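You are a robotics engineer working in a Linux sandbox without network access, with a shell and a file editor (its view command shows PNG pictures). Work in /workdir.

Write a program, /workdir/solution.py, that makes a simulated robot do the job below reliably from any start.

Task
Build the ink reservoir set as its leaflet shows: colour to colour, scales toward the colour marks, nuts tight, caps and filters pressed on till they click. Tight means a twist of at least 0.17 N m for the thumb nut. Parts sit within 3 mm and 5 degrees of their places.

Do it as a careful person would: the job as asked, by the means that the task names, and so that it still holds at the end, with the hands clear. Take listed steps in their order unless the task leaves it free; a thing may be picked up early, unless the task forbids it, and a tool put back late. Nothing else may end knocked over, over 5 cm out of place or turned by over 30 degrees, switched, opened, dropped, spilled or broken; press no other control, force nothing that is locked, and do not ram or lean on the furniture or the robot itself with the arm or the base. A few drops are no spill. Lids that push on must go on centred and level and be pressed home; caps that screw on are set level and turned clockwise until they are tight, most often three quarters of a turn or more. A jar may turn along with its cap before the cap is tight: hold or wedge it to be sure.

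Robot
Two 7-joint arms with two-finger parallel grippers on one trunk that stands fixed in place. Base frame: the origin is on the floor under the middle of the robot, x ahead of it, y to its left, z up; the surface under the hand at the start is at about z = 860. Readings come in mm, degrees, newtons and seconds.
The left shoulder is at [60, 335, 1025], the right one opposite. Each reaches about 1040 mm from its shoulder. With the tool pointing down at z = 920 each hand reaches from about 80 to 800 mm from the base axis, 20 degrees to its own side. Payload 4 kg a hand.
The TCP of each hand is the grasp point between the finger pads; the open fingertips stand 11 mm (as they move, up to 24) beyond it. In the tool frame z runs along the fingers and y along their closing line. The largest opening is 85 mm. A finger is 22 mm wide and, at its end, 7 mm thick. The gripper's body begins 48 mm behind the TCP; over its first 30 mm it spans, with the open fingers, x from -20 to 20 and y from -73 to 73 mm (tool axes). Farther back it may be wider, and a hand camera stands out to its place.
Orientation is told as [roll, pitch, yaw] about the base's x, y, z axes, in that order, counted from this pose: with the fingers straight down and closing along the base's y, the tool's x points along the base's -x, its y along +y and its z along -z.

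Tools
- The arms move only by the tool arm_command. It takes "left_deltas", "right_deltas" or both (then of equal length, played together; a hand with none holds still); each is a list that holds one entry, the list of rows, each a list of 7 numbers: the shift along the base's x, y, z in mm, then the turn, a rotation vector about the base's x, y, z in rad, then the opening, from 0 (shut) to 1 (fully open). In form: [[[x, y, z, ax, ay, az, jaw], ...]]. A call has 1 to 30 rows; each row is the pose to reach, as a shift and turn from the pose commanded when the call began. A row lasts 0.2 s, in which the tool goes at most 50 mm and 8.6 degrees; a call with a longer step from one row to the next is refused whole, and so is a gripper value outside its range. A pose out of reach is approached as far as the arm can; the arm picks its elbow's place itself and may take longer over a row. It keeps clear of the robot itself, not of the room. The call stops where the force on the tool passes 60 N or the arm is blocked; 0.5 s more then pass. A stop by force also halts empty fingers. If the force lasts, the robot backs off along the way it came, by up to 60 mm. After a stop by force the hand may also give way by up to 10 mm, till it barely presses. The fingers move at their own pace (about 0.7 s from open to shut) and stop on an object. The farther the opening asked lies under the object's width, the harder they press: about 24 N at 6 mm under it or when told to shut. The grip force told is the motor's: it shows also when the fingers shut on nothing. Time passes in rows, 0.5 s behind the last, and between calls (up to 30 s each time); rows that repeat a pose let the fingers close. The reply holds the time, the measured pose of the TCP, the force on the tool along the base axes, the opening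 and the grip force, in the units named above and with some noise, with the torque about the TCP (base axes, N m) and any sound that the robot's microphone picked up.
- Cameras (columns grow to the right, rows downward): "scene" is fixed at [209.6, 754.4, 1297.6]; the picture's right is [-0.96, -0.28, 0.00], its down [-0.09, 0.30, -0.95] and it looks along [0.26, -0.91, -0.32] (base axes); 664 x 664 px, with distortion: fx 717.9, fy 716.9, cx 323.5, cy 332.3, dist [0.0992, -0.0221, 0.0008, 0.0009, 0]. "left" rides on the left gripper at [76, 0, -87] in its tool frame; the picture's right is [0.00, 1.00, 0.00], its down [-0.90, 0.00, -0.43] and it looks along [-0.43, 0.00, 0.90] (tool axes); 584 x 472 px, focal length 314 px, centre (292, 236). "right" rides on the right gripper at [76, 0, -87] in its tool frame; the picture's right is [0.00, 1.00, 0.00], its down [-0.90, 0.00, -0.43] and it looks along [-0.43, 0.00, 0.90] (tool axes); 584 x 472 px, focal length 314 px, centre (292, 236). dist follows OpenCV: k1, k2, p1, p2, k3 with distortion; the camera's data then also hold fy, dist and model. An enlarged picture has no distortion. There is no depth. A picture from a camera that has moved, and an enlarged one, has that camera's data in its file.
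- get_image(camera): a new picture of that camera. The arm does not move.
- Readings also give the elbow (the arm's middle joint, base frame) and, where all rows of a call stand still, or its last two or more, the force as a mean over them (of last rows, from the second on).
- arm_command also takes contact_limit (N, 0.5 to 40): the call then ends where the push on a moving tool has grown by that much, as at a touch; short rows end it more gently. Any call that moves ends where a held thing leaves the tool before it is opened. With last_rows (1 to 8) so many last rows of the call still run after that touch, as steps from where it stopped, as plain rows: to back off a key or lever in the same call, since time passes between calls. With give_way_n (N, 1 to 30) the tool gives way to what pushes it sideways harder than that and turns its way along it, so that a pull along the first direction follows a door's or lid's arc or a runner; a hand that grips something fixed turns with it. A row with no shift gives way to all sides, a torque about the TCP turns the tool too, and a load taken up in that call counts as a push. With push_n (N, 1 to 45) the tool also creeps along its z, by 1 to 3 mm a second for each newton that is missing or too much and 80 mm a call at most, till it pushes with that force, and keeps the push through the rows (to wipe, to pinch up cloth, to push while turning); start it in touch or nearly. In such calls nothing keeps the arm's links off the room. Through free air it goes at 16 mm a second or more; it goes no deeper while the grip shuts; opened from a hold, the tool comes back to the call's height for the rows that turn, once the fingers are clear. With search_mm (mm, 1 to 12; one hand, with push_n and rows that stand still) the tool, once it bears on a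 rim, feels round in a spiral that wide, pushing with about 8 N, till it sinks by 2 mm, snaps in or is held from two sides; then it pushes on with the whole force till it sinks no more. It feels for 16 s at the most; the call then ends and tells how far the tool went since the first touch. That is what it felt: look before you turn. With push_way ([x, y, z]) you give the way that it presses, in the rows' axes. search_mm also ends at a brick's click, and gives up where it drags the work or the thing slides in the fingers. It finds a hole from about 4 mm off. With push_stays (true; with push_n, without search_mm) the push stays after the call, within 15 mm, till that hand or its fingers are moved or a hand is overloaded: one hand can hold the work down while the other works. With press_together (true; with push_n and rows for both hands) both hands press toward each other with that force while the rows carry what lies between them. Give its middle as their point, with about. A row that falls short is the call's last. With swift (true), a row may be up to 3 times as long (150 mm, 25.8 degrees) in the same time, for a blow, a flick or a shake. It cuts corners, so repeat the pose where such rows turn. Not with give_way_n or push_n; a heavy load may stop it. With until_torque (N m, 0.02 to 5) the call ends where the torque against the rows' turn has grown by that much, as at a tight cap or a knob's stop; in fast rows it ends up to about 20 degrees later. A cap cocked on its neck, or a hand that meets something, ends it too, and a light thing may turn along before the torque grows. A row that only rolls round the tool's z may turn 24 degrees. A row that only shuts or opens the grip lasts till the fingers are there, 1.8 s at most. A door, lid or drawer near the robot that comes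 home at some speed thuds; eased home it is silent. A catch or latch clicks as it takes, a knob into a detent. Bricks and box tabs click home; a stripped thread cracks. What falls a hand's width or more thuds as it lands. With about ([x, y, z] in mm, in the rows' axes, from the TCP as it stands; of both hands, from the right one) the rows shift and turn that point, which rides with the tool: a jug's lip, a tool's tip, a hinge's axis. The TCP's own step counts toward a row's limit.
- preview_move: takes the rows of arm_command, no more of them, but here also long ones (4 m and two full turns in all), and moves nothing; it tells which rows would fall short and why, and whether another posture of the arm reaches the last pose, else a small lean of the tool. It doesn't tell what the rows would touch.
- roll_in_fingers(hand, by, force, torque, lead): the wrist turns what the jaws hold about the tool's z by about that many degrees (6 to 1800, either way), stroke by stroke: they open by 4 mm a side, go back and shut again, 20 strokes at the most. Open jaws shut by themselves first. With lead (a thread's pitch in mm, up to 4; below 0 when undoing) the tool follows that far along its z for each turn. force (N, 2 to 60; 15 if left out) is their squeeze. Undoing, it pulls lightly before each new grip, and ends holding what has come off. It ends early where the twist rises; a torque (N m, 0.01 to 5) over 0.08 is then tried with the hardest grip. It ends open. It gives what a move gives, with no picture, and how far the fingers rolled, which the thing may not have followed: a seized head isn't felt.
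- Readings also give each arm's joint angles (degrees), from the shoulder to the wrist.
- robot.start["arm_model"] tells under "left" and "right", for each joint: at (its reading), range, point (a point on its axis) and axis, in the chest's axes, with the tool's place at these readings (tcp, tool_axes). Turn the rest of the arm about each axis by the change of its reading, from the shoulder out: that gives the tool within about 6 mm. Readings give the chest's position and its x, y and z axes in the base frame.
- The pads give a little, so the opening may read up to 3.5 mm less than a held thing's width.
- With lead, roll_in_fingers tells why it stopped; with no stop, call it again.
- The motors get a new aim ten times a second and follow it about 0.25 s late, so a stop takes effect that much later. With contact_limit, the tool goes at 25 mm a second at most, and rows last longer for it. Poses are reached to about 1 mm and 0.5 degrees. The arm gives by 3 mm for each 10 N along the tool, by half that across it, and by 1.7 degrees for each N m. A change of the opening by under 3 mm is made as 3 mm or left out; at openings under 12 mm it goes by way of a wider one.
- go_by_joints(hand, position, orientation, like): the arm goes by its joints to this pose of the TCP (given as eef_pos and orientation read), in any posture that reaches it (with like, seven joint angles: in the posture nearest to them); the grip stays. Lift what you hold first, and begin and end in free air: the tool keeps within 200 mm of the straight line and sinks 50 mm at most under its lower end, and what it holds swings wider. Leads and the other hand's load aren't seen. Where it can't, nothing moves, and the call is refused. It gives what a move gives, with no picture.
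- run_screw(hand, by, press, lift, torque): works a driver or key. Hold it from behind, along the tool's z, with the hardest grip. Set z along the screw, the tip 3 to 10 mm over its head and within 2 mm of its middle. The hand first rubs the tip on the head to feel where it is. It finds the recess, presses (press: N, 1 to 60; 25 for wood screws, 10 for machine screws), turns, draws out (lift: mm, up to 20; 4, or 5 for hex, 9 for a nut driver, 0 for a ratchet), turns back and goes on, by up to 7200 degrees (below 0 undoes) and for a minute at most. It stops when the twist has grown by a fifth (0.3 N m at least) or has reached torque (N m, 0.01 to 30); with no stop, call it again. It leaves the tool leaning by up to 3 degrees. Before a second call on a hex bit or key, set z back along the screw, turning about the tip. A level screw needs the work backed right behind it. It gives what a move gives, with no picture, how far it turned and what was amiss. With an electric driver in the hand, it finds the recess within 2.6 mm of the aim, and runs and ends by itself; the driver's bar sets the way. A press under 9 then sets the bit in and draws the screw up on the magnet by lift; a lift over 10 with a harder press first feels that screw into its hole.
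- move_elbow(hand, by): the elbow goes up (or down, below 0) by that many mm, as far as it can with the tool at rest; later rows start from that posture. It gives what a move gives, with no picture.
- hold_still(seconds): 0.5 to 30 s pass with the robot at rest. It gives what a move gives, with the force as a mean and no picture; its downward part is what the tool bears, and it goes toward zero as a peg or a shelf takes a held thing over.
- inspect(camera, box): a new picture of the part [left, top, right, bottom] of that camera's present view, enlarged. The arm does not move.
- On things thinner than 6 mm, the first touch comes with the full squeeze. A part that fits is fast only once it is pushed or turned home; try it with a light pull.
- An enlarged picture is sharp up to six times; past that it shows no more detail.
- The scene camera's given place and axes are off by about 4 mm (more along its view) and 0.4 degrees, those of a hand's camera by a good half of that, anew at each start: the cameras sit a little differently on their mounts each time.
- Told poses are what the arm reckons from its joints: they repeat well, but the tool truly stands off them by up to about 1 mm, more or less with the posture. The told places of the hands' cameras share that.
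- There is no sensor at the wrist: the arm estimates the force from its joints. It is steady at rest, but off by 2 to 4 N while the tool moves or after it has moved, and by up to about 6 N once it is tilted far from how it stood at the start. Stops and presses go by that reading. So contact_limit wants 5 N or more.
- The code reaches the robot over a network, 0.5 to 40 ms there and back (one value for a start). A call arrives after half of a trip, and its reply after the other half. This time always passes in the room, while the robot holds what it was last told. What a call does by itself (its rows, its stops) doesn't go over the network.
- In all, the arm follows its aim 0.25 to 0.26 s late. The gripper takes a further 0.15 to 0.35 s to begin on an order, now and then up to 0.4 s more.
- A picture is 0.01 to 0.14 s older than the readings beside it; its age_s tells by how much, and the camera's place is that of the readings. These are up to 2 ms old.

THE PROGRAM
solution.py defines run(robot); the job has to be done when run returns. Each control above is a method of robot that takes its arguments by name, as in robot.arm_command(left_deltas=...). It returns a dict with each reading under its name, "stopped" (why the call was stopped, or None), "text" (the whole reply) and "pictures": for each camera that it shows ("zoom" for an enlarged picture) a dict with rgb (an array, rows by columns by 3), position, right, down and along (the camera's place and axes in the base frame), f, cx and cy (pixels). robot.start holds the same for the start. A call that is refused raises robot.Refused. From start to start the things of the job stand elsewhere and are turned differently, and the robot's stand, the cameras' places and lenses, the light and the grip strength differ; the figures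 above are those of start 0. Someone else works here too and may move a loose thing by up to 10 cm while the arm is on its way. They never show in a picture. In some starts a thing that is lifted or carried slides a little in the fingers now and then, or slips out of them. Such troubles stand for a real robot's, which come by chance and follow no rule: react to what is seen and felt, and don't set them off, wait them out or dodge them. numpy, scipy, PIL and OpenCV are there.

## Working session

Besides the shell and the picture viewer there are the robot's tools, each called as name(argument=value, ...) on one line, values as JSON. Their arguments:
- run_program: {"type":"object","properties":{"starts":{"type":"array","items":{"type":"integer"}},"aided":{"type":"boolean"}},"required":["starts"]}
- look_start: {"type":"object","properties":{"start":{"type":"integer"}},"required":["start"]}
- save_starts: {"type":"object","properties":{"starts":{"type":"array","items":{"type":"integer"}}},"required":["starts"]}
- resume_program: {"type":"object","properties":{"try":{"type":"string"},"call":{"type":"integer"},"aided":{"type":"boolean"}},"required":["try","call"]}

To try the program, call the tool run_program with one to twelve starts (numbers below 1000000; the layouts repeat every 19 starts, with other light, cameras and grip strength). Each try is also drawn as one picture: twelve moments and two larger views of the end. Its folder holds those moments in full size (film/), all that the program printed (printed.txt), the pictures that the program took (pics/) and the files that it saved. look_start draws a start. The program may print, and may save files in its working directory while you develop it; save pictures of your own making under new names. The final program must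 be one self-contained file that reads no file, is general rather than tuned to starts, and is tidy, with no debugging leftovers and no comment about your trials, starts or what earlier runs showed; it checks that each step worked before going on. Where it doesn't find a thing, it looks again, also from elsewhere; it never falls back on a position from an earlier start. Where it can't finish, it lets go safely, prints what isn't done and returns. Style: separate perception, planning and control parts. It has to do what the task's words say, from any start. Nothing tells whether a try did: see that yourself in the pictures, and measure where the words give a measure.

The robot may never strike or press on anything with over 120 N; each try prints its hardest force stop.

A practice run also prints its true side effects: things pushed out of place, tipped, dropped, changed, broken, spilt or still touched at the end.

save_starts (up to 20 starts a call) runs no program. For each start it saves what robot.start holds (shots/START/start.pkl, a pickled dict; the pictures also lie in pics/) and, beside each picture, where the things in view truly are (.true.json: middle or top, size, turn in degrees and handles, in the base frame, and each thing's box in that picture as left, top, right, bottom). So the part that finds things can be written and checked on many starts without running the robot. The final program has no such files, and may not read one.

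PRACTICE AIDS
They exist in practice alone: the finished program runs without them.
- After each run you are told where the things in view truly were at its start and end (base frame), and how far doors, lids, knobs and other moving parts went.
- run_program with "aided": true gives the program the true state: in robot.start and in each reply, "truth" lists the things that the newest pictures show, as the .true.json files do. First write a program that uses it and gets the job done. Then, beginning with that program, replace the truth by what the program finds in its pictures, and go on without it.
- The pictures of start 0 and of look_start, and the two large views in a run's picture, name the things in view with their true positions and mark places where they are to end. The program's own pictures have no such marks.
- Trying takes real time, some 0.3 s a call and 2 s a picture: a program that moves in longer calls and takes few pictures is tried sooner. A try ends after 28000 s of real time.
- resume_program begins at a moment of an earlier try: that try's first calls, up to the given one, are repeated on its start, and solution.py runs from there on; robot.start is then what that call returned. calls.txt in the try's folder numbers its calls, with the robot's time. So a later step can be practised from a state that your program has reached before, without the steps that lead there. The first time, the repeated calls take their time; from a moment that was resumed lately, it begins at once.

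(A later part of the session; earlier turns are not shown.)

```bash
cd /workdir; cat src/50_control.py src/60_bench.py
```

```text
# ======================================================================================
# Control: one arm with its fingers and its camera
# ======================================================================================

class Trouble(Exception):
    """A step did not go as planned."""


class Arm:
    def __init__(self, robot, side):
        self.robot, self.side = robot, side
        self.opening = FULL_OPENING
        self.mount = np.eye(4)          # the camera's error on its mount
        self.bias = np.zeros(3)         # brings this arm's readings into line with the other's
        self.gains = np.ones(3, np.float32)
        self.clicks = 0
        self._read(robot.start)

    @property
    def eye(self):
        return moved(self.pose, CAMERA_MOUNT[:3, 3])

    @property
    def gripping(self):
        """Whether something keeps the fingers from the opening asked."""
        return self.width > self.opening + 0.6

    def _read(self, reply):
        self.pose = frame(reply[f"{self.side}_eef_pos"] + self.bias)
        self.pose[:3, :3] = Rotation.from_euler("xyz", reply[f"{self.side}_orientation"], degrees=True).as_matrix()
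        self.pose = self.pose @ DOWN
        self.width, self.joints = reply[f"{self.side}_grip_width"], reply[f"{self.side}_joint angles"]
        heard = [line for line in reply["text"].splitlines() if line.startswith("heard")]
        self.clicks += any("snap" in line or "click" in line for line in heard)

    def _command(self, steps, **options):
        """Runs rows of shifts and rotation vectors; returns why they were stopped, if they were."""
        rows = [[*map(float, step), self.opening / FULL_OPENING] for step in steps]
        try:
            reply = self.robot.arm_command(**{f"{self.side}_deltas": [rows]}, **options)
        except self.robot.Refused as refusal:
            raise Trouble(f"the {self.side} arm refused a move: {refusal}") from refusal
        self._read(reply)
        return reply["stopped"]

    @staticmethod
    def _step(start, end):
        return np.r_[end[:3, 3] - start[:3, 3], Rotation.from_matrix(end[:3, :3] @ start[:3, :3].T).as_rotvec()]

    def error(self, goal):
        """Millimetres and degrees between the tool and this pose."""
        step = self._step(self.pose, goal)
        return np.linalg.norm(step[:3]), np.degrees(np.linalg.norm(step[3:]))

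    def _move(self, steps):
        stopped = self._command(steps)
        if stopped:
            raise Trouble(f"the {self.side} arm was {stopped}")

    def follow(self, waypoints, pace=38.0):
        """Goes through the waypoints (as `coordinates` gives them), coming to rest at each."""
        for goal in waypoints:
            count = np.inf
            while count > 24:
                start = coordinates(self.side, self.pose)
                way = goal - start
                count = int(max(np.linalg.norm(way[:3]) / pace, np.abs(way[3:]).sum() / 7.5)) + 1
                poses = [pose_at(start + way * i / count) for i in range(1, (count if count <= 24 else 18) + 1)]
                self._move([self._step(self.pose, pose) for pose in poses])
                if max(self.error(poses[-1])) > 5:
                    self.settle(poses[-1])

    def unwind(self, like):
        """Brings joints that have wound far round back toward these angles, with the tool where it is."""
        if np.abs(np.subtract(self.joints, like))[[0, 2, 4]].max() > 100:
            turn = Rotation.from_matrix((self.pose @ DOWN)[:3, :3]).as_euler("xyz", degrees=True)
            try:
                self._read(self.robot.go_by_joints(hand=self.side, position=list(self.pose[:3, 3] - self.bias),
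                                                   orientation=list(turn), like=list(like)))
            except self.robot.Refused as refusal:
                print(f"The {self.side} arm stays as it is: {refusal}")

    def settle(self, goal, tolerance=0.45):
        """Closes in on a nearby pose in free air."""
        for _ in range(3):
            distance, angle = self.error(goal)
            if distance < tolerance and angle < 0.8 * tolerance:
                return
            count = int(max(distance / 15, angle / 5)) + 1
            if count > 12:
                break
            step = self._step(self.pose, goal)
            self._move([step * min(i / count, 1) for i in range(1, count + 2)])
        if max(self.error(goal)) > 3:
            raise Trouble(f"the {self.side} arm does not reach its place")

    def rise(self, height):
        """Goes straight up, in more than one call if a push has left the arm's aim well under the tool."""
        level = self.pose[2, 3] + height
        for _ in range(4):
            left = level - self.pose[2, 3]
            if left > 1.5:
                count = int(left / 12) + 1
                self._move([[0, 0, left * i / count, 0, 0, 0] for i in range(1, count + 1)])

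    def lower(self, level, limit):
        """Goes straight down to this height or to a touch of `limit` newtons; returns the height left."""
        for attempt in range(4):
            before = self.pose[2, 3]
            count = int(np.clip((before - level) / 2.5, 2, 30))
            stopped = self._command([[0, 0, (level - before) * i / count, 0, 0, 0] for i in range(1, count + 1)],
                                    contact_limit=limit)
            if not stopped or self.pose[2, 3] < level + 2.5 or (attempt and before - self.pose[2, 3] < 1):
                break
        return self.pose[2, 3] - level

    def push(self, force, seconds=1.2, search=None):
        """Presses straight down, feeling round for the hole if `search` gives a width."""
        options = {"search_mm": search} if search else {}
        self._command([np.zeros(6)] * int(seconds / 0.2), push_n=force, push_way=[0, 0, -1], **options)

    def twist(self, centre, angle, sink=0.0, torque=None):
        """Turns about the vertical through `centre` (clockwise below 0); returns the angle left if `torque` stops it."""
        count = int(abs(angle) / 8) + 1
        poses = [frame(centre - UP * sink * share, angle * share) @ frame(-centre) @ self.pose
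                 for share in np.arange(1, count + 1) / count]
        steps = [self._step(self.pose, pose) for pose in poses]
        if torque is None:
            self._move(steps)
        elif self._command(steps, until_torque=torque):
            return np.sign(angle) * self.error(poses[-1])[1]
        return 0.0

    def wait(self):
        return self._command([np.zeros(6)])

    def set_fingers(self, opening):
        if opening != self.opening:
            self.opening = opening
            if self.wait():     # a stop halts the fingers
                self.wait()

    def picture(self, point=None, radius=None):
        """The camera's whole view, or an enlargement that spans `radius` millimetres round the point."""
        if point is None:
            reply = self.robot.get_image(camera=self.side)
        else:
            whole = View(np.zeros((*CAMERA_SIZE[::-1], 0)), self.pose @ CAMERA_MOUNT @ self.mount,
                         CAMERA_FOCAL, CAMERA_SIZE / 2)
            half = CAMERA_SIZE / 2 * np.clip(radius * whole.scale(point) / (CAMERA_SIZE[1] / 2), 1 / 6, 1)
            middle = np.clip(whole.project(point), half, CAMERA_SIZE - half)
            reply = self.robot.inspect(camera=self.side, box=[int(round(v)) for v in (*middle - half, *middle + half)])
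        return self.view(reply["pictures"][self.side if point is None else "zoom"])

    def view(self, picture):
        camera = frame(picture["position"] + self.bias)
        camera[:3, :3] = Rotation.from_matrix(np.transpose([picture[k] for k in ("right", "down", "along")])).as_matrix()
        image = cv2.GaussianBlur(picture["rgb"].astype(np.float32), (0, 0), 0.7) * self.gains
        fingers = finger_shape(int(round(max(self.width, 0)))).at(camera @ inverse(CAMERA_MOUNT))
        return View(image, camera @ self.mount, picture["f"], (picture["cx"] - 0.5, picture["cy"] - 0.5), fingers)

# ======================================================================================
# Control: both arms at the bench, and looking about
# ======================================================================================

PARKED_JOINTS = {"left": [38, 18, 20, 84, -6, 80, 90], "right": [-38, 18, -20, 84, 6, 80, 90]}


class Bench:
    """Moves the arms safely and keeps the picture of the world up to date."""

    def __init__(self, robot):
        self.arms = {side: Arm(robot, side) for side in SIDES}
        self.arm = self.arms["right"]
        self.parked = set()
        self.last_seen = {}
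        self.world = World(frame((600, 0, TABLE_HEIGHT - TABLE_TOP)))

    # ---- moving ----

    def route(self, side, start, goal, opening, part=None, held=None):
        """A way for the hand, empty or holding the part; None if there is none."""
        load = (cloud(part.shape.at(held), 6),) if part else ()
        router = Router(side, start, hand_clouds(int(max(opening, 0))) + load, self.world.scenery(without=[part]))
        return router.route(goal, stay_high=not part)

    def travel(self, arm, goal):
        route = self.route(arm.side, arm.pose, goal, arm.width)
        if route is None:
            raise Trouble(f"there is no way for the {arm.side} hand")
        arm.follow(route)

    def park(self, side):
        if side not in self.parked:
            self.travel(self.arms[side], tool_pose((440, 520 * SIDES[side], 1080), 110 * SIDES[side]))
            self.arms[side].unwind(PARKED_JOINTS[side])
            self.parked.add(side)

    def use(self, side):
        """The arm of this side, with the other one out of its way."""
        self.park("left" if side == "right" else "right")
        self.parked.discard(side)
        self.arm = self.arms[side]
        return self.arm

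    def sides_for(self, point):
        return sorted(SIDES, key=lambda side: -SIDES[side] * point[1] - 120 * (side == self.arm.side))

    def stand_to_see(self, point, sides=None, **wishes):
        """Brings a camera to where it sees the point; returns its arm, or None."""
        for side in sides or self.sides_for(point):
            arm = self.arms[side]
            for pose in islice(viewpoints(side, point, self.world.scenery(), **wishes), 4):
                route = self.route(side, arm.pose, pose, arm.width)
                if route is None:
                    continue
                try:
                    self.use(side).follow(route)
                except Trouble as trouble:
                    print(f"Looking from elsewhere: {trouble}.")
                    continue
                arm.set_fingers(FULL_OPENING)
                arm.wait()
                return arm
        return None

    # ---- getting to know the carrier and the cameras ----

    def find_carrier(self):
        best = best_of(*(find_carrier(arm.picture()) for arm in self.arms.values()))
        for x, y in product((600, 500, 700), (0, -120, 120)):
            if best.score <= LIKELY and self.stand_to_see(np.array([x, y, TABLE_HEIGHT]), distance=330):
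                best = best_of(best, find_carrier(self.arm.picture()))
        if best.score <= LIKELY:
            raise Trouble("the carrier is not to be found")
        self.world = World(best.pose)

    def calibrate(self, side):
        """Finds the camera's place on its mount and its colour cast; returns the carrier's pose as it sees it."""
        sign, carrier, fits = SIDES[side], self.world.carrier, []
        point = moved(carrier, (0, 25 * sign, 10))
        for yaw in (0, 90, 180, 265):
            if self.stand_to_see(point, [side], yaws=sign * (yaw + np.array([0, 15, -15, 30])), distance=235):
                fit = refit_carrier(self.arm.picture(point, 95), carrier)
                fits += [fit] if fit.support > 0.3 else []
        if len(fits) < 2:
            raise Trouble(f"the {side} camera does not see the carrier well")
        self.arm.gains = grey_gains(fits)
        self.arm.mount, carrier = calibrate_mount(fits)
        return carrier

    def read_marks(self):
        """Notes which ink belongs in which bay."""
        votes, eyes, carrier = 0, [], self.world.carrier
        for side in self.sides_for(carrier[:3, 3]) * 2:
            yaws = SIDES[side] * np.array([0, 15, 30, 330])
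            if self.stand_to_see(moved(carrier, (-60, 0, 0)), [side], yaws=yaws, avoid=eyes):
                eyes.append(self.arm.eye)
                votes = votes + read_marks(self.arm.picture(moved(carrier, (-30, 0, 8)), 90), carrier)
                bays, inks = linear_sum_assignment(-votes)
                if np.sort(votes[bays, inks])[1] > 0.4:
                    self.world.bays = {INKS[ink]: BAYS[bay] for bay, ink in zip(bays, inks)}
                    return
        raise Trouble("the colour marks cannot be read")

    def get_to_know(self):
        self.find_carrier()
        self.world = World(self.calibrate("left"))
        self.arms["right"].bias = (self.world.carrier - self.calibrate("right"))[:3, 3] * [1, 1, 0]
        self.arm.wait()
        self.read_marks()
        self.survey()

    # ---- keeping track of the parts ----

    def close_look(self, part):
        view = self.arm.picture(part.middle, 0.6 * max(part.kind.size) + 20)
        return look_at(view, part, part.middle, self.world)

    def check(self, part, strict=True):
        """Looks closely at a loose part. One that does not show is forgotten, if `strict` or if seen only once."""
        look = self.close_look(part)
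        earlier = [Look(view, part.middle, look.grain) for view in part.views
                   if angle_between(view.eye - part.middle, look.view.eye - part.middle) > 12]
        for looks in ([[look, *earlier[:2]]] if earlier else []) + [[look]]:
            sighting = track(looks, part, self.world)
            if sighting.score > (SURE if len(looks) > 1 or not strict else LIKELY):
                part.pose, part.views = sighting.pose, tuple(look.view for look in looks)
                return True
        if strict or len(part.views) < 2:
            part.forget()
        return False

    def worth_a_look(self, part, view):
        """Whether this view would tell more of a loose part than those before."""
        distance = np.linalg.norm(view.eye - part.middle)
        if distance > 380 or not view.contains(part.middle, 35) or not is_exposed(view, part, self.world):
            return False
        nearest = min((np.linalg.norm(old.eye - part.middle) for old in part.views), default=1e3)
        angles = [angle_between(old.eye - part.middle, view.eye - part.middle) for old in part.views]
        return distance < 0.6 * nearest or (len(angles) == 1 and angles[0] > 20)

    def look_around(self, threshold=SURE, margin=100, known=None):
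        """From where the hand stands, notices loose parts that have moved and finds missing ones."""
        world, view = self.world, self.arm.picture()
        look = Look(view, view.on_level(view.centre, world.carrier[2, 3]), 0.1)
        for part in [part for part in world.loose() if part is not known]:
            absent = looks_absent(look, part, world)
            if absent or self.worth_a_look(part, view):
                self.check(part, strict=absent)
        for large, paints in product((True, False), PAINT_GROUPS):
            tried = []
            for point in unexplained(look, world, paints, large, margin):
                wanted = [part for part in world.missing() if part.kind is not BAR and (part.kind is RESERVOIR) == large
                          and (part.paint in paints or (part.kind is FILTER and "white" in paints))]
                if not wanted or len(tried) > 5:
                    break
                if all(np.linalg.norm(point - other) > 20 for other in tried) and world.things().distance(point[None]) > -1:
                    tried.append(point)
                    self.identify(point, wanted, large, threshold)

    def identify(self, point, wanted, large, threshold):
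        """Looks closely at a blob and notes the wanted part that it turns out to be."""
        view, found = self.arm.picture(point, 85 if large else 36), []
        distinct = {(part.kind, part.paint): part for part in wanted}.values()
        looks = {part: [look_at(view, part, point, self.world)] for part in distinct}
        for usual in (True, False):
            found += [(locate(looks[part], part, view.project(point), 30 if large else 13, self.world, usual), part)
                      for part in distinct]
            sighting, part = max(found, key=lambda entry: entry[0].rank)
            if sighting.score > (SURE if large else 0.7):
                break
        sighting = settled(looks[part], part, sighting, self.world)
        if sighting.score > threshold:
            part.pose, part.views = sighting.pose, (looks[part][0].view,)

    def search(self, part, view, points, reach, usual, threshold=SURE):
        """Tries the part's shape about each of these points; returns whether it was found."""
        looks = [look_at(view, part, np.mean(points, 0), self.world)]
        best = best_of(*(locate(looks, part, view.project(point), reach, self.world, usual) for point in points))
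        if best.score > threshold:
            part.pose, part.views = settled(looks, part, best, self.world).pose, (looks[0].view,)
        return best.score > threshold

    def find_bar(self, bar):
        rests, eyes = moved(self.world.tray, (BAR_RESTS_X, 0, BAR_RESTS_TOP + 4)), []
        around = [rests + [x, y, 0] for x, y in product((0, -50, 50, -100, 100, 150), (0, -50, 50, -100, 100))]
        for points, usual in (([rests], True), (around, True), (around, False)):
            if self.stand_to_see(rests, distance=280 if len(points) == 1 else 340, avoid=eyes):
                eyes.append(self.arm.eye)
                view = self.arm.picture(rests, 130) if len(points) == 1 else self.arm.picture()
                if self.search(bar, view, points, 32, usual):
                    return

    def comb_carrier(self, part, near, eyes, threshold):
        """Searches on the carrier and on what stands in it, where a small part's colour may not stand out."""
        world = self.world
        height = BAR_TOP if all(reservoir.fitted for reservoir in world.of_kind(RESERVOIR)) else 6
        middles = [moved(world.carrier, (0, y, height)) for y in (*BAYS, *(y for _, y in POSTS))]
        for middle in sorted(middles, key=lambda point: np.linalg.norm(point - near)):
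            used = eyes.setdefault(middle.tobytes(), [])
            if self.stand_to_see(middle, distance=200, avoid=used):
                used.append(self.arm.eye)
                view = self.arm.picture(middle, 50)
                points = [middle + [x, y, 0] for x, y in product((-22, 0, 22), (-13, 13))]
                if any(self.search(part, view, points, 14, usual, threshold) for usual in (True, False)):
                    return

    def look_over(self, points, eyes, done, threshold=SURE, margin=130):
        """Looks around at one point after another, from places not used before, until `done()`."""
        for point in points:
            used = eyes.setdefault(point.tobytes(), [])
            if not done() and self.stand_to_see(point, avoid=used):
                used.append(self.arm.eye)
                self.look_around(threshold, margin)

    def bench_points(self):
        return [moved(self.world.tray, (x, y, 0))
                for x, y in ((-120, -200), (20, -200), (-140, 0), (20, 0), (-120, 190), (20, 190))]

    def survey(self):
        """Looks over the whole bench, and once more if parts are missing."""
        eyes = {}
        self.find_bar(*self.world.of_kind(BAR))
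        self.look_over(self.bench_points(), eyes, lambda: False, margin=20)
        self.look_over(self.bench_points(), eyes, lambda: all(part.kind is BAR for part in self.world.missing()))

    def seek(self, part):
        """Looks for a missing part, first where it was last seen, then everywhere and less and less choosily."""
        if part.kind is BAR:
            return self.find_bar(part)
        near, eyes = self.last_seen.get(part, self.world.carrier[:3, 3]), {}
        alike = [other for other in self.world.missing() if (other.kind, other.paint) == (part.kind, part.paint)]

        def found():
            return any(other.pose is not None for other in alike)

        points = [near, near] + sorted(self.bench_points(), key=lambda point: np.linalg.norm(point - near))
        for threshold in (SURE, 0.5, 0.45, 0.4):
            self.look_over(points, eyes, found, threshold)
            if not found() and part.kind is not RESERVOIR:
                self.comb_carrier(part, near, eyes, threshold)
```

```bash
cd /workdir; cat src/70_job.py; cat dev/hook.py; cat dev/lib.py; cat dev/mk.sh dev/sum.sh dev/lg.sh
```

```text
# ======================================================================================
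# The job: handling the parts, and the leaflet's steps
# ======================================================================================

class Handler(Bench):
    """Takes parts, carries them and sets them down."""

    def __init__(self, robot):
        super().__init__(robot)
        self.attempts = Counter()

    def plan(self, part, places):
        """A cheap transfer of the part to one of the places that has routes, or None. It varies after failures."""
        found = []
        for plan in islice(transfers(part, places, self.world.scenery(without=[part]), self.arm.side), 12):
            side, held, width = plan.grip
            over_pick = shifted(plan.pick, UP * pick_rise(part, plan.pick, width))
            over_place = shifted(plan.place, UP * hover_height(part.kind))
            if (self.route(side, self.arms[side].pose, over_pick, openings(width)[0])
                    and self.route(side, plan.pick, over_place, width, part, held)):
                found.append(plan)
            if len(found) > max(self.attempts[part] - 2, 0) % 6:
                break
        return found[-1] if found else None

    def approach(self, part, plan):
        """Goes over the part and looks at it; returns the grip's pose, or None if the plan no longer suits."""
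        arm, width, before = self.use(plan.grip.side), plan.grip.width, part.pose
        over = shifted(plan.pick, UP * pick_rise(part, plan.pick, width))
        hidden = view_cost(over, moved(before, UP * part.kind.size[2]), self.world.things(without=[part])) > 1
        if hidden and self.stand_to_see(part.middle, [arm.side], distance=190) and not self.stays(part):
            return None
        arm.set_fingers(min(arm.opening, openings(width)[0]))
        self.travel(arm, over)
        arm.set_fingers(openings(width)[0])
        arm.wait()
        if not hidden and not self.stays(part):
            return None
        pick = displacement(part.kind, before, part.pose) @ plan.pick
        fits = pick_cost(part, arm.side, pick, width, self.world.scenery(without=[part]), slack=0.7) is not None
        return pick if fits else None

    def stays(self, part):
        """Looks at the part and around it; returns whether it is still about where it was."""
        before = part.pose
        self.check(part)
        self.look_around(known=part)
        return part.pose is not None and difference(part.kind, before, part.pose) < 5

    def take(self, part, grip, pick):
        """Comes straight down on the part and shuts the fingers on it."""
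        arm, rise = self.arm, pick_rise(part, pick, grip.width)
        arm.settle(shifted(pick, UP * rise))
        if arm.lower(pick[2, 3], 10) > 1.5:
            arm.rise(pick[2, 3] + rise - arm.pose[2, 3])
            raise Trouble(f"the fingers met something beside the {part}")
        arm.set_fingers(part.kind.squeeze)
        arm.wait()
        part.forget()
        part.grip = grip
        if not (arm.gripping and self.width_suits(part)):
            arm.set_fingers(openings(grip.width)[0])
            arm.rise(rise)
            part.forget()
            raise Trouble(f"the fingers did not get the {part} right")
        self.see_held(part, lifted=False)

    def width_suits(self, part):
        return -4 < self.arm.width - part.grip.width < 2.5

    def see_held(self, part, lifted=True):
        """Notes how the part now sits in the fingers."""
        arm, held = self.arm, part.grip.held
        if not arm.gripping:
            raise Trouble(f"the {part} has slipped out of the fingers")
        middle = moved(arm.pose @ held, UP * part.kind.size[2] / 2)
        view = arm.picture(middle, 0.5 * max(part.kind.size) + 14).among(self.world.things().near(middle, 200))
        sighting = fit_held(view, part, arm.pose, arm.width, lifted)
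        if sighting.score > LIKELY:
            part.grip = part.grip._replace(held=sighting.pose)
        if not self.width_suits(part):
            part.grip = part.grip._replace(width=arm.width)
            raise Trouble(f"the {part} has shifted in the fingers")

    def carry(self, part, places, plan=None):
        """Carries the held part to just over one of the places, minding slips; returns its pose when placed."""
        arm = self.arm
        held, place = (plan.grip.held, plan.place) if plan else (None, None)
        for _ in range(6):
            if held is None or difference(part.kind, held, part.grip.held) > 2.5:
                choice = best_place(part, part.grip, places, self.world.scenery(), slack=0.5)
                if choice is None:
                    raise Trouble(f"the {part} cannot be set down as it is held")
                held, place = part.grip.held, choice[1]
            over = shifted(place, UP * hover_height(part.kind))
            route = self.route(arm.side, arm.pose, over, part.grip.width, part, part.grip.held)
            if route is None:
                raise Trouble(f"there is no way to carry the {part}")
            for waypoint in route:
                arm.follow([waypoint], 26)
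                self.see_held(part)
                if difference(part.kind, held, part.grip.held) > 2.5:
                    break
            else:
                return place @ held
        raise Trouble(f"the {part} keeps sliding in the fingers")

    def let_go(self, part):
        """Opens the fingers and rises; the part stays where it is."""
        arm = self.arm
        pose, width = arm.pose @ part.grip.held, part.grip.width
        arm.set_fingers(openings(width)[1])
        part.forget()
        part.pose = pose
        arm.rise(pick_rise(part, arm.pose, width))
        arm.wait()

    def table_places(self, part):
        return resting_places(part, self.world.spare_spots(), self.world.scenery(without=[part]))

    def put_down(self, part, plan=None):
        """Sets the held part down on the table."""
        place = self.carry(part, self.table_places(part), plan) @ inverse(part.grip.held)
        self.arm.settle(shifted(place, UP * hover_height(part.kind)))
        self.arm.lower(place[2, 3] - 0.5, 6)
        self.let_go(part)
        self.check(part)

    def set_aside(self, part):
        """Moves a loose part to a free spot, nearer to upright if it is not; returns whether there was a way."""
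        plan = self.plan(part, self.table_places(part))
        pick = self.approach(part, plan) if plan else None
        if pick is not None:
            self.take(part, plan.grip, pick)
            self.put_down(part, plan)
        return plan is not None

    def free(self, part):
        """Makes a part that cannot go straight to its seat easier to take."""
        neighbours = [(other.shape.at(other.pose).distance(part.middle[None])[0], index, other)
                      for index, other in enumerate(self.world.loose()) if other is not part]
        for other in [part] + [other for gap, _, other in sorted(neighbours) if gap < max(part.kind.size) + 60]:
            if self.set_aside(other):
                return
        self.look_again(part)
        raise Trouble(f"there is no way to take the {part}")

    def look_again(self, part):
        """Looks at a part from elsewhere, and forgets it unless two views agree on it."""
        if self.stand_to_see(part.middle, avoid=[view.eye for view in part.views], distance=220):
            if self.check(part) and len(part.views) < 2:
                part.forget()
            self.look_around()

    def recover(self):
        """Frees the hand after a step that failed."""
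        arm = self.arm
        for part in self.world.parts:
            if part.grip and arm.gripping:
                self.put_down(part)
            elif part.grip:
                part.forget()
                self.last_seen[part] = np.r_[arm.pose[:2, 3], self.world.carrier[2, 3]]


class Builder(Handler):
    """Goes through the leaflet."""

    ATTEMPTS = 30

    def candidates(self, kind, slot):
        """The parts that may go to this slot; if one is there already, that one alone."""
        parts = [part for part in self.world.of_kind(kind) if part.paint == slot or part.paint not in INKS]
        return [part for part in parts if part.slot == slot] or [part for part in parts if not part.fitted]

    def undone(self):
        """For each stage in turn, its kind and the slots still to be done."""
        stages = [(kind, [slot for slot in slots if not any(part.fast for part in self.candidates(kind, slot))])
                  for kind, slots in STAGES]
        return [(kind, slots) for kind, slots in stages if slots]

    def build(self):
        while self.undone():
            kind, slots = self.undone()[0]
            self.attempts[kind] += 1
            if self.attempts[kind] > self.ATTEMPTS:
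                raise Trouble(f"a {kind.name} will not go to its place")
            try:
                self.recover()
                if not (kind is RESERVOIR and self.clear_ahead()):
                    self.advance(kind, slots)
            except Trouble as trouble:
                print(f"Trying again: {trouble}.")

    def clear_ahead(self):
        """Moves out a part that the growing set would wall in; returns whether there was one."""
        scenery = self.world.finished().scenery()
        for part in self.world.loose():
            if part.kind is not RESERVOIR and self.attempts[part] < 3 and not is_handy(part, scenery):
                self.attempts[part] += 1
                self.free(part)
                return True
        return False

    def choose(self, kind, slots):
        """The part and slot to do next, with the transfer if there is one."""
        def pairs():
            return [(part, slot) for slot in slots for part in self.candidates(kind, slot) if part.pose is not None]

        if not pairs():
            self.seek(max(self.candidates(kind, slots[0]), key=lambda part: part in self.last_seen))
        if not pairs():
            raise Trouble(f"a {kind.name} is not to be found")
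        for part, slot in pairs():
            if self.sits(part, slot):
                return part, slot, None
        options = []
        for part, slot in sorted(pairs(), key=lambda pair: self.attempts[pair[0]]):
            if all(part is not tried for _, tried, _, _ in options):
                places = seat_places(kind, self.world.seat(kind, slot))
                plan = self.plan(part, places) if lean(part.pose) < 40 else None
                options.append(((plan.cost if plan else 1e3) + 3 * self.attempts[part], part, slot, plan))
                if options[-1][0] < (6 if kind.round else 1.5):
                    break
        return min(options, key=lambda option: option[0])[1:]

    def advance(self, kind, slots):
        """Fits one more part of this kind, or clears the way for that."""
        part, slot, plan = self.choose(kind, slots)
        self.attempts[part] += 1
        self.last_seen[part] = part.middle
        if not self.sits(part, slot):
            if plan is None:
                return self.free(part)
            pick = self.approach(part, plan)
            if pick is None:
                return
            self.take(part, plan.grip, pick)
            self.insert(part, slot, self.carry(part, seat_places(kind, self.world.seat(kind, slot)), plan))
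        part.slot = slot
        if kind is NUT:
            self.tighten(part)
        elif kind.clicks and not part.fast:
            self.press(part)
        part.fast = True

    def sits(self, part, slot):
        """Whether the part is on its seat, home or not."""
        error = inverse(self.world.seat(part.kind, slot)) @ part.pose
        play = THREAD if part.kind is NUT else 0
        error[2, 3] -= np.clip(error[2, 3], -play, 0)
        return difference(part.kind, np.eye(4), error) < 3

    def align(self, part, slot):
        """Looks at what the part goes on; returns the motion by which that lies off its noted place."""
        arm, world = self.arm, self.world
        seat = world.seat(part.kind, slot)
        owner = world.reservoir(slot) if part.kind in (CAP, FILTER) else None
        shape, pose = (owner.shape, owner.pose) if owner else (carrier_shape(), world.carrier)
        others = world.things(without=[owner or "carrier"]) + part.shape.at(arm.pose @ part.grip.held)
        view = arm.picture(moved(seat, UP * part.kind.entry), 45 if owner or part.kind is NUT else 75).among(others)
        fit = fit_shape([view], shape, pose, (1.5, 1.5, 0.1, 0, 0, 0.1))
        if fit.support < 0.25:
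            return np.eye(4)
        if owner:
            owner.pose = fit.pose
        else:
            world.move_carrier(fit.pose)
        return fit.pose @ inverse(pose)

    def insert(self, part, slot, goal):
        """Sets the held part on its seat from just above it, and lets go."""
        arm, kind = self.arm, part.kind
        for _ in range(3):
            goal = self.align(part, slot) @ goal
            place = goal @ inverse(part.grip.held)
            arm.settle(shifted(place, UP * (kind.entry + 4)))
            clicks, level = arm.clicks, place[2, 3]
            if arm.lower(level - 0.5, min(kind.push, 10)) > 3:
                arm.push(kind.push, search=2 if kind is NUT else 3)
            if arm.pose[2, 3] < level + 2.5 or arm.clicks > clicks:
                if kind.clicks and arm.clicks == clicks:
                    arm.push(kind.push, 2)
                self.let_go(part)
                part.fast = kind.clicks and arm.clicks > clicks
                return self.confirm(part, slot)
            arm.rise(level + hover_height(kind) - arm.pose[2, 3])
            arm.wait()
            self.see_held(part)
        raise Trouble(f"the {part} does not go on")

    def confirm(self, part, slot, sunk=0.0):
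        """Checks by eye that the part is on its seat, or `sunk` millimetres down its thread."""
        seat, eyes = self.world.seat(part.kind, slot) @ frame(-UP * sunk), []
        expected = displacement(part.kind, part.pose, seat) @ part.pose if part.pose is not None else seat
        for _ in range(3):
            part.pose = expected
            sighting = see_seated(self.close_look(part), part)
            if sighting.score > (SURE + LIKELY) / 2:
                part.pose = sighting.pose
                if self.sits(part, slot):
                    return
            eyes.append(self.arm.eye)
            self.stand_to_see(moved(seat, UP * part.kind.size[2]), avoid=eyes, distance=200)
        self.last_seen[part], part.slot, part.fast = part.middle, None, False
        self.check(part)
        raise Trouble(f"the {part} is not on its seat")

    def press(self, part):
        """Presses a cap or a filter home with the shut fingertips."""
        scenery, options = self.world.scenery(without=[part]), []
        for cost, grip in pressing_grips(part.kind):
            choice = best_place(part, grip, seat_places(part.kind, part.pose), scenery)
            options += [(cost + choice[0] + (grip.side != self.arm.side), grip.side, choice[1])] if choice else []
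        if not options:
            raise Trouble(f"the {part} cannot be pressed")
        _, side, pose = min(options, key=lambda option: option[0])
        arm = self.use(side)
        arm.set_fingers(0.0)
        self.travel(arm, shifted(pose, UP * 15))
        arm.settle(shifted(pose, UP * 8))
        touched = arm.lower(pose[2, 3] - 4, 8) > 0.5
        if touched:
            arm.push(FIRM_PUSH, 3)
        arm.rise(25)
        arm.set_fingers(openings(part.kind.size[0])[0])
        self.confirm(part, part.slot)
        if not touched:
            raise Trouble(f"the fingertips missed the {part}")

    def tighten(self, nut):
        """Runs a nut down its stud stroke by stroke, and on until it holds against the hardest grip."""
        home = self.world.seat(NUT, nut.slot) @ frame(-UP * THREAD)
        strokes = screw_strokes(home, self.world.scenery(without=[nut]), self.arm.side)
        if not strokes:
            raise Trouble("a nut cannot be reached")
        stroke = strokes[0]
        self.surround(nut, stroke)
        needed = 360 * (max(nut.pose[2, 3] - home[2, 3], 0) / PITCH + 1.2)
        for turned in np.arange(0, needed + 720, stroke.arc):
            resisted = self.turn(nut, stroke, home[2, 3], testing=turned >= needed - stroke.arc)
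            if resisted:
                break
            self.arm.twist(nut.pose[:3, 3], stroke.arc)
        self.arm.rise(22)
        self.arm.wait()
        self.confirm(nut, nut.slot, THREAD)
        if not resisted:
            raise Trouble("a nut does not come tight")

    def surround(self, nut, stroke):
        """Brings the open fingers down round a nut that sits on its stud."""
        arm = self.use(stroke.side)
        arm.set_fingers(STROKE_OPENING)
        self.travel(arm, shifted(stroke.start(nut), UP * 22))
        arm.wait()
        sighting = see_seated(self.close_look(nut), nut)
        if sighting.score > LIKELY:
            nut.pose = frame([*sighting.pose[:2, 3], nut.pose[2, 3]])
        arm.settle(shifted(stroke.start(nut), UP * 20))
        if arm.lower(stroke.start(nut)[2, 3], 10) > 1.5:
            raise Trouble("the fingers met something beside a nut")

    def turn(self, nut, stroke, floor, testing):
        """One stroke on the nut, ending with open fingers; if `testing`, tells whether it felt tight."""
        arm, centre = self.arm, nut.pose[:3, 3]
        sink = np.clip(centre[2] - floor, 0, PITCH * stroke.arc / 360)
        arm.settle(stroke.start(nut))
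        try:
            arm.set_fingers(0.0)
            if abs(arm.width - NUT.size[0]) > 2.5:
                raise Trouble("the fingers did not get a nut right")
            left = arm.twist(centre, -stroke.arc, sink, TIGHT_TWIST if testing else None)
            if left:
                arm.twist(centre, left)
        finally:
            arm.set_fingers(STROKE_OPENING)
        nut.pose = shifted(nut.pose, -UP * sink)
        return bool(left)

    def finish(self):
        for side in SIDES:
            try:
                self.recover()
                self.park(side)
            except Trouble as trouble:
                print(f"Could not withdraw: {trouble}.")


def run(robot):
    builder = Builder(robot)
    try:
        builder.get_to_know()
        builder.build()
    except Trouble as trouble:
        print(f"Giving up: {trouble}.")
    builder.finish()
    for kind, slots in builder.undone():
        print(f"Not done: {len(slots)} x {kind.name}.")
import pickle,time,traceback,functools,builtins,os
LOG=open('log.txt','w'); T0=time.time(); NOW=[0.,0]; TRUTH={}; RECS=[]; STACK=[]; STATE={}; JOINTS=[]
def log(*a): builtins.print('%4d %4.0f'%(NOW[1],NOW[0]),'  '*len(STACK),*a,file=LOG,flush=True)
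def print(*a):
    log('PRINT',*a)
    if not str(a[0]).startswith('Trying'): builtins.print(*a)
def fmt(v):
    if isinstance(v,Sighting): return 'S%.2f %s'%(v.score,fmt(v.pose))
    if isinstance(v,Fit): return 'F%.2f %s'%(v.support,fmt(v.pose))
    if isinstance(v,Transfer): return 'T%.1f %s held%s pick%s place%s'%(v.cost,v.grip.side,fmt(v.grip.held),coordinates(v.grip.side,v.pick).round().astype(int).tolist(),coordinates(v.grip.side,v.place).round().astype(int).tolist())
    if isinstance(v,np.ndarray) and v.shape==(4,4): return '%s^%.1f'%(v[:3,3].round(1).tolist(),min(lean(v),180-lean(v)))
    if isinstance(v,np.ndarray): return str(v.round(1).tolist())
    if isinstance(v,(float,np.floating)): return '%.1f'%v
    if isinstance(v,str): return v[:50]
    if isinstance(v,Kind): return v.name
    if isinstance(v,(Part,str,int,bool,np.bool_)) or v is None: return str(v)
    if isinstance(v,(list,tuple)) and len(v)<4 and not hasattr(v,'_fields'): return '['+','.join(map(fmt,v))+']'
    return '.'
class Spy:
    def __init__(s,r): s.r=r; s.start=r.start; s.Refused=r.Refused
    def __getattr__(s,n):
        f=getattr(s.r,n)
        def g(**k):
            reply=f(**k); NOW[1]+=1; NOW[0]=reply.get('time_s',NOW[0]); STATE['reply']=reply
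            if reply.get('truth'): STATE['truth']=reply['truth']
            for sd in SIDES:
                if sd+'_joint angles' in reply and sd+'_deltas' in k:
                    j=reply[sd+'_joint angles']; JOINTS.append((NOW[1],sd,j,reply[sd+'_eef_pos'],reply[sd+'_orientation']))
            for l in reply['text'].splitlines():
                if l.startswith('heard') or 'short' in l or 'reach' in l: log('TXT',l[:160])
            if reply.get('stopped') and 'changed by as much' not in reply['stopped']: log('STOP',reply['stopped'].split('; the comm')[0][:140])
            return reply
        return g
def terr(part,pose=None):
    pose=part.pose if pose is None else pose
    ts=[t for t in STATE.get('truth',[]) if t['name']==str(part)]
    if pose is None or not ts: return ''
    c=np.concatenate(part.shape.at(pose).corners()); m=(c.min(0)+c.max(0))/2
    t=min(ts,key=lambda t:np.linalg.norm(m-t['centre'])); e=m-t['centre']
    return 'err%s tilt%s%s'%(e.round(1).tolist(),t['tilt'],' BAD' if np.abs(e).max()>3.2 else '')
def wrap(owner,name,enter=False,after=None):
    f=getattr(owner,name) if owner else globals()[name]
    def g(*a,**k):
        t=time.time(); args=' '.join(x for x in map(fmt,a[:2] if name in('fit_held','identify') else a) if x!='.')
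        if enter: log('>',name,args)
        STACK.append(name)
        try: r=f(*a,**k)
        finally: STACK.pop()
        extra=after(a,r) if after else ''
        if not enter: log(name,args,'->',fmt(r),extra,'(%.1fs)'%(time.time()-t) if time.time()-t>3 else '')
        return r
    setattr(owner,name,g) if owner else globals().__setitem__(name,g)
for n in 'advance put_down set_aside free survey seek comb_carrier tighten press'.split(): wrap(Builder,n,True)
wrap(Builder,'plan'); wrap(Builder,'align'); wrap(Builder,'calibrate')
wrap(Builder,'check',after=lambda a,r:'%s n%d %s #%d'%(fmt(a[1].pose),len(a[1].views),terr(a[1]),len(RECS)-1))
wrap(Builder,'identify',after=lambda a,r:' '.join('%s %s %s'%(p,fmt(p.pose),terr(p)) for p in a[2] if p.pose is not None)+' #%d'%(len(RECS)-1))
wrap(None,'fit_held',after=lambda a,r:'%s w%.1f #%d'%(terr(a[1],a[2]@r.pose),STATE['B'].arm.width,len(RECS)-1))
wrap(None,'see_seated',after=lambda a,r:'%s #%d'%(terr(a[1],r.pose),len(RECS)-1))
wrap(Builder,'turn',after=lambda a,r:'%s arc%d at%s'%(a[2].side,a[2].arc,fmt(a[0].arm.pose)))
for n in 'lower push'.split(): wrap(Arm,n,after=lambda a,r:'at%s w%.1f F%s T%s'%(fmt(a[0].pose),a[0].width,STATE['reply'][a[0].side+'_wrist_force'][2],STATE['reply'][a[0].side+'_ft_torque'][2]))
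_pic=Arm.picture
def pic(self,*a):
    v=_pic(self,*a); B=STATE['B']
    im=cv2.imencode('.jpg',np.clip(v.image/self.gains,0,255).round().astype(np.uint8)[:,:,::-1],[cv2.IMWRITE_JPEG_QUALITY,96,cv2.IMWRITE_JPEG_SAMPLING_FACTOR,cv2.IMWRITE_JPEG_SAMPLING_FACTOR_444])[1]
    RECS.append(dict(side=self.side,args=a,jpg=im,gains=self.gains,camera=v.camera,focal=v.focal,centre=v.centre,tool=self.pose,width=self.width,stack=list(STACK),truth=STATE.get('truth'),call=NOW[1],
        carrier=B.world.carrier,tray=B.world.tray,bays=B.world.bays,parts=[(p.pose,p.grip and tuple(p.grip),p.slot,p.fast) for p in B.world.parts])); return v
Arm.picture=pic
_init=Builder.__init__
def init(self,robot): STATE['B']=self; _init(self,robot)
Builder.__init__=init
SNAPS={}
_recover=Builder.recover
def recover(self):
    W=self.world
    SNAPS[NOW[1]]=pickle.dumps(dict(carrier=W.carrier,tray=W.tray,bays=W.bays,parts=[(p.pose,p.grip and tuple(p.grip),p.slot,p.fast) for p in W.parts],
        arms={s:(a.opening,a.mount,a.bias,a.gains) for s,a in self.arms.items()},side=self.arm.side,parked=self.parked))
    _recover(self)
Builder.recover=recover
def restore(self):
    d=pickle.loads(RESUME); W=self.world=World(d['carrier']); W.tray=d['tray']; W.bays=d['bays']
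    for p,(pose,grip,slot,fast) in zip(W.parts,d['parts']): p.pose,p.grip,p.slot,p.fast=pose,grip and Grip(*grip),slot,fast
    for s,a in self.arms.items(): a.opening,a.mount,a.bias,a.gains=d['arms'][s]; a._read(a.robot.start)
    self.arm=self.arms[d['side']]; self.parked=d['parked']
if 'RESUME' in globals(): Builder.get_to_know=restore
_run=run
def run(robot):
    try: _run(Spy(robot))
    except Exception: log(traceback.format_exc()); builtins.print('CRASH',traceback.format_exc()[-600:])
    log('END real %.0f s'%(time.time()-T0))
    pickle.dump(JOINTS,open('joints.pkl','wb'))
    log('JOINTS',[(sd,np.array([j[2] for j in JOINTS if j[1]==sd]+[[0]*7]).min(0).round().tolist(),np.array([j[2] for j in JOINTS if j[1]==sd]+[[0]*7]).max(0).round().tolist()) for sd in SIDES])
    pickle.dump(RECS,open('log.pkl','wb')); pickle.dump(SNAPS,open('snaps.pkl','wb'))
import glob,pickle,sys,numpy as np,cv2
sys.path.insert(0,'/workdir/dev')
from sheet import sheet
def load(upto='99'):
    src=''.join(open(f).read()+'\n' for f in sorted(glob.glob('/workdir/src/*.py')) if f.split('/')[-1][:2]<=upto)
    open('/tmp/sol_mod.py','w').write(src); sys.path.insert(0,'/tmp'); import sol_mod; return sol_mod
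def mkview(S,p,mount=np.eye(4),hand=None):
    cam=np.eye(4); cam[:3,:3]=S.Rotation.from_matrix(np.stack([p['right'],p['down'],p['along']],1)).as_matrix(); cam[:3,3]=p['position']
    return S.View(cv2.GaussianBlur(p['rgb'].astype(np.float32),(0,0),0.7),cam@mount,p['f'],(p['cx']-.5,p['cy']-.5),hand or S.NOTHING)
def draw(S,view,shape,others=None,im=None,col=(0,255,0),spacing=1.):
    if im is None: im=np.clip(view.image[:,:,::-1],0,255).astype(np.uint8).copy()
    _,px,_=view.among(others or S.NOTHING).outline(shape,spacing)
    for u in px: cv2.circle(im,tuple(np.round(u*16).astype(int)),12,col,-1,cv2.LINE_AA,4)
    return im
def recview(S,r):
    tool=r['tool']
    return S.View(r['image'].astype(np.float32)*r['gains'],r['camera'],r['focal'],r['centre'],S.finger_shape(int(round(max(r['width'],0)))).at(tool))
def show(L,idx,cols=4,scale=.5,out='/tmp/a.png'):
    ims=[]
    for i in idx:
        im=L[i]['image'][:,:,::-1].copy(); cv2.putText(im,str(i),(5,40),0,1.3,(0,255,0),3); ims.append(im)
    sheet(ims,out,cols,scale)
def rundir(run):
    a=str(run).split('.')+['0']; return '/workdir/runs/%03d_start%s'%(int(a[0]),a[1])
def recs(run):
    L=pickle.load(open(rundir(run)+'/log.pkl','rb'))
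    class R(dict):
        def __missing__(s,k):
            s['image']=cv2.imdecode(s['jpg'],1)[:,:,::-1].copy(); return s['image']
    return [R(r) for r in L]
def recworld(S,r):
    W=S.World(r['carrier']); W.tray=r['tray']; W.bays=r['bays']
    for p,(pose,grip,slot,fast) in zip(W.parts,r['parts']): p.pose,p.grip,p.slot,p.fast=pose,grip and S.Grip(*grip),slot,fast
    return W
def mkbuilder(S,W):
    class A: pass
    B=S.Builder.__new__(S.Builder); B.world=W; B.arms={}; B.attempts=S.Counter(); B.last_seen={}
    for s in S.SIDES:
        a=A(); a.side=s; a.pose=S.tool_pose((360,470*S.SIDES[s],1100),100*S.SIDES[s]); B.arms[s]=a; B.arm=a
    return B
#!/bin/bash
# usage: mk.sh [hook]
cd /workdir
python3 - "$@" <<'PY'
import sys,glob
src='\n\n'.join(open(f).read().strip('\n')+'\n' for f in sorted(glob.glob('src/*.py')))
if len(sys.argv)>3:
    import pickle; src+='\nRESUME=%r\n'%pickle.load(open('runs/%03d_start%s/snaps.pkl'%(int(sys.argv[2].split('.')[0]),sys.argv[2].split('.')[1]),'rb'))[int(sys.argv[3])]
if len(sys.argv)>1: src+='\n\n'+open('dev/'+sys.argv[1]+'.py').read()
open('solution.py','w').write(src); compile(src,'solution.py','exec')
PY
#!/bin/bash
# sum.sh RUN : per-start digest
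for d in /workdir/runs/$(printf %03d $1)_start*; do echo "== ${d##*/} $(grep -h ' END ' $d/log.txt | tr -s ' ') adv=$(grep -c '> advance' $d/log.txt) surv=$(grep -c '> seek' $d/log.txt) aside=$(grep -c '> set_aside' $d/log.txt) press=$(grep -c '> press' $d/log.txt)"; grep -h -E "PRINT|STOP|TXT" $d/log.txt | grep -v "heard: snap$" | grep -v "twist\|torque" | sed -E 's/^ *[0-9]+ +[0-9]+ +//' | cut -c1-110 | sort | uniq -c | sort -rn | head -${2:-6}; done
#!/bin/bash
# lg.sh run [from [to]] : condensed log
f=/workdir/runs/$(printf %03d ${1%.*})_start${1#*.}/log.txt
awk -v a=${2:-0} -v b=${3:-99999} '($1>=a && $1<=b) || $1 !~ /^[0-9]+$/' $f | grep -Ev "(identify|check|fit_held|see_seated) .*->" --color=never > /tmp/_a; 
awk -v a=${2:-0} -v b=${3:-99999} '($1>=a && $1<=b) || $1 !~ /^[0-9]+$/' $f | awk '!/(identify|check|fit_held|see_seated|align|calibrate) / || /BAD|S0\.[0-4]|False None/' | sed -E 's/^ *([0-9]+) +[0-9]+ +/\1 /; s/held\[[^]]*\]\^//; s/\.0([],^ ])/\1/g; s/, /,/g' | cut -c1-170
```

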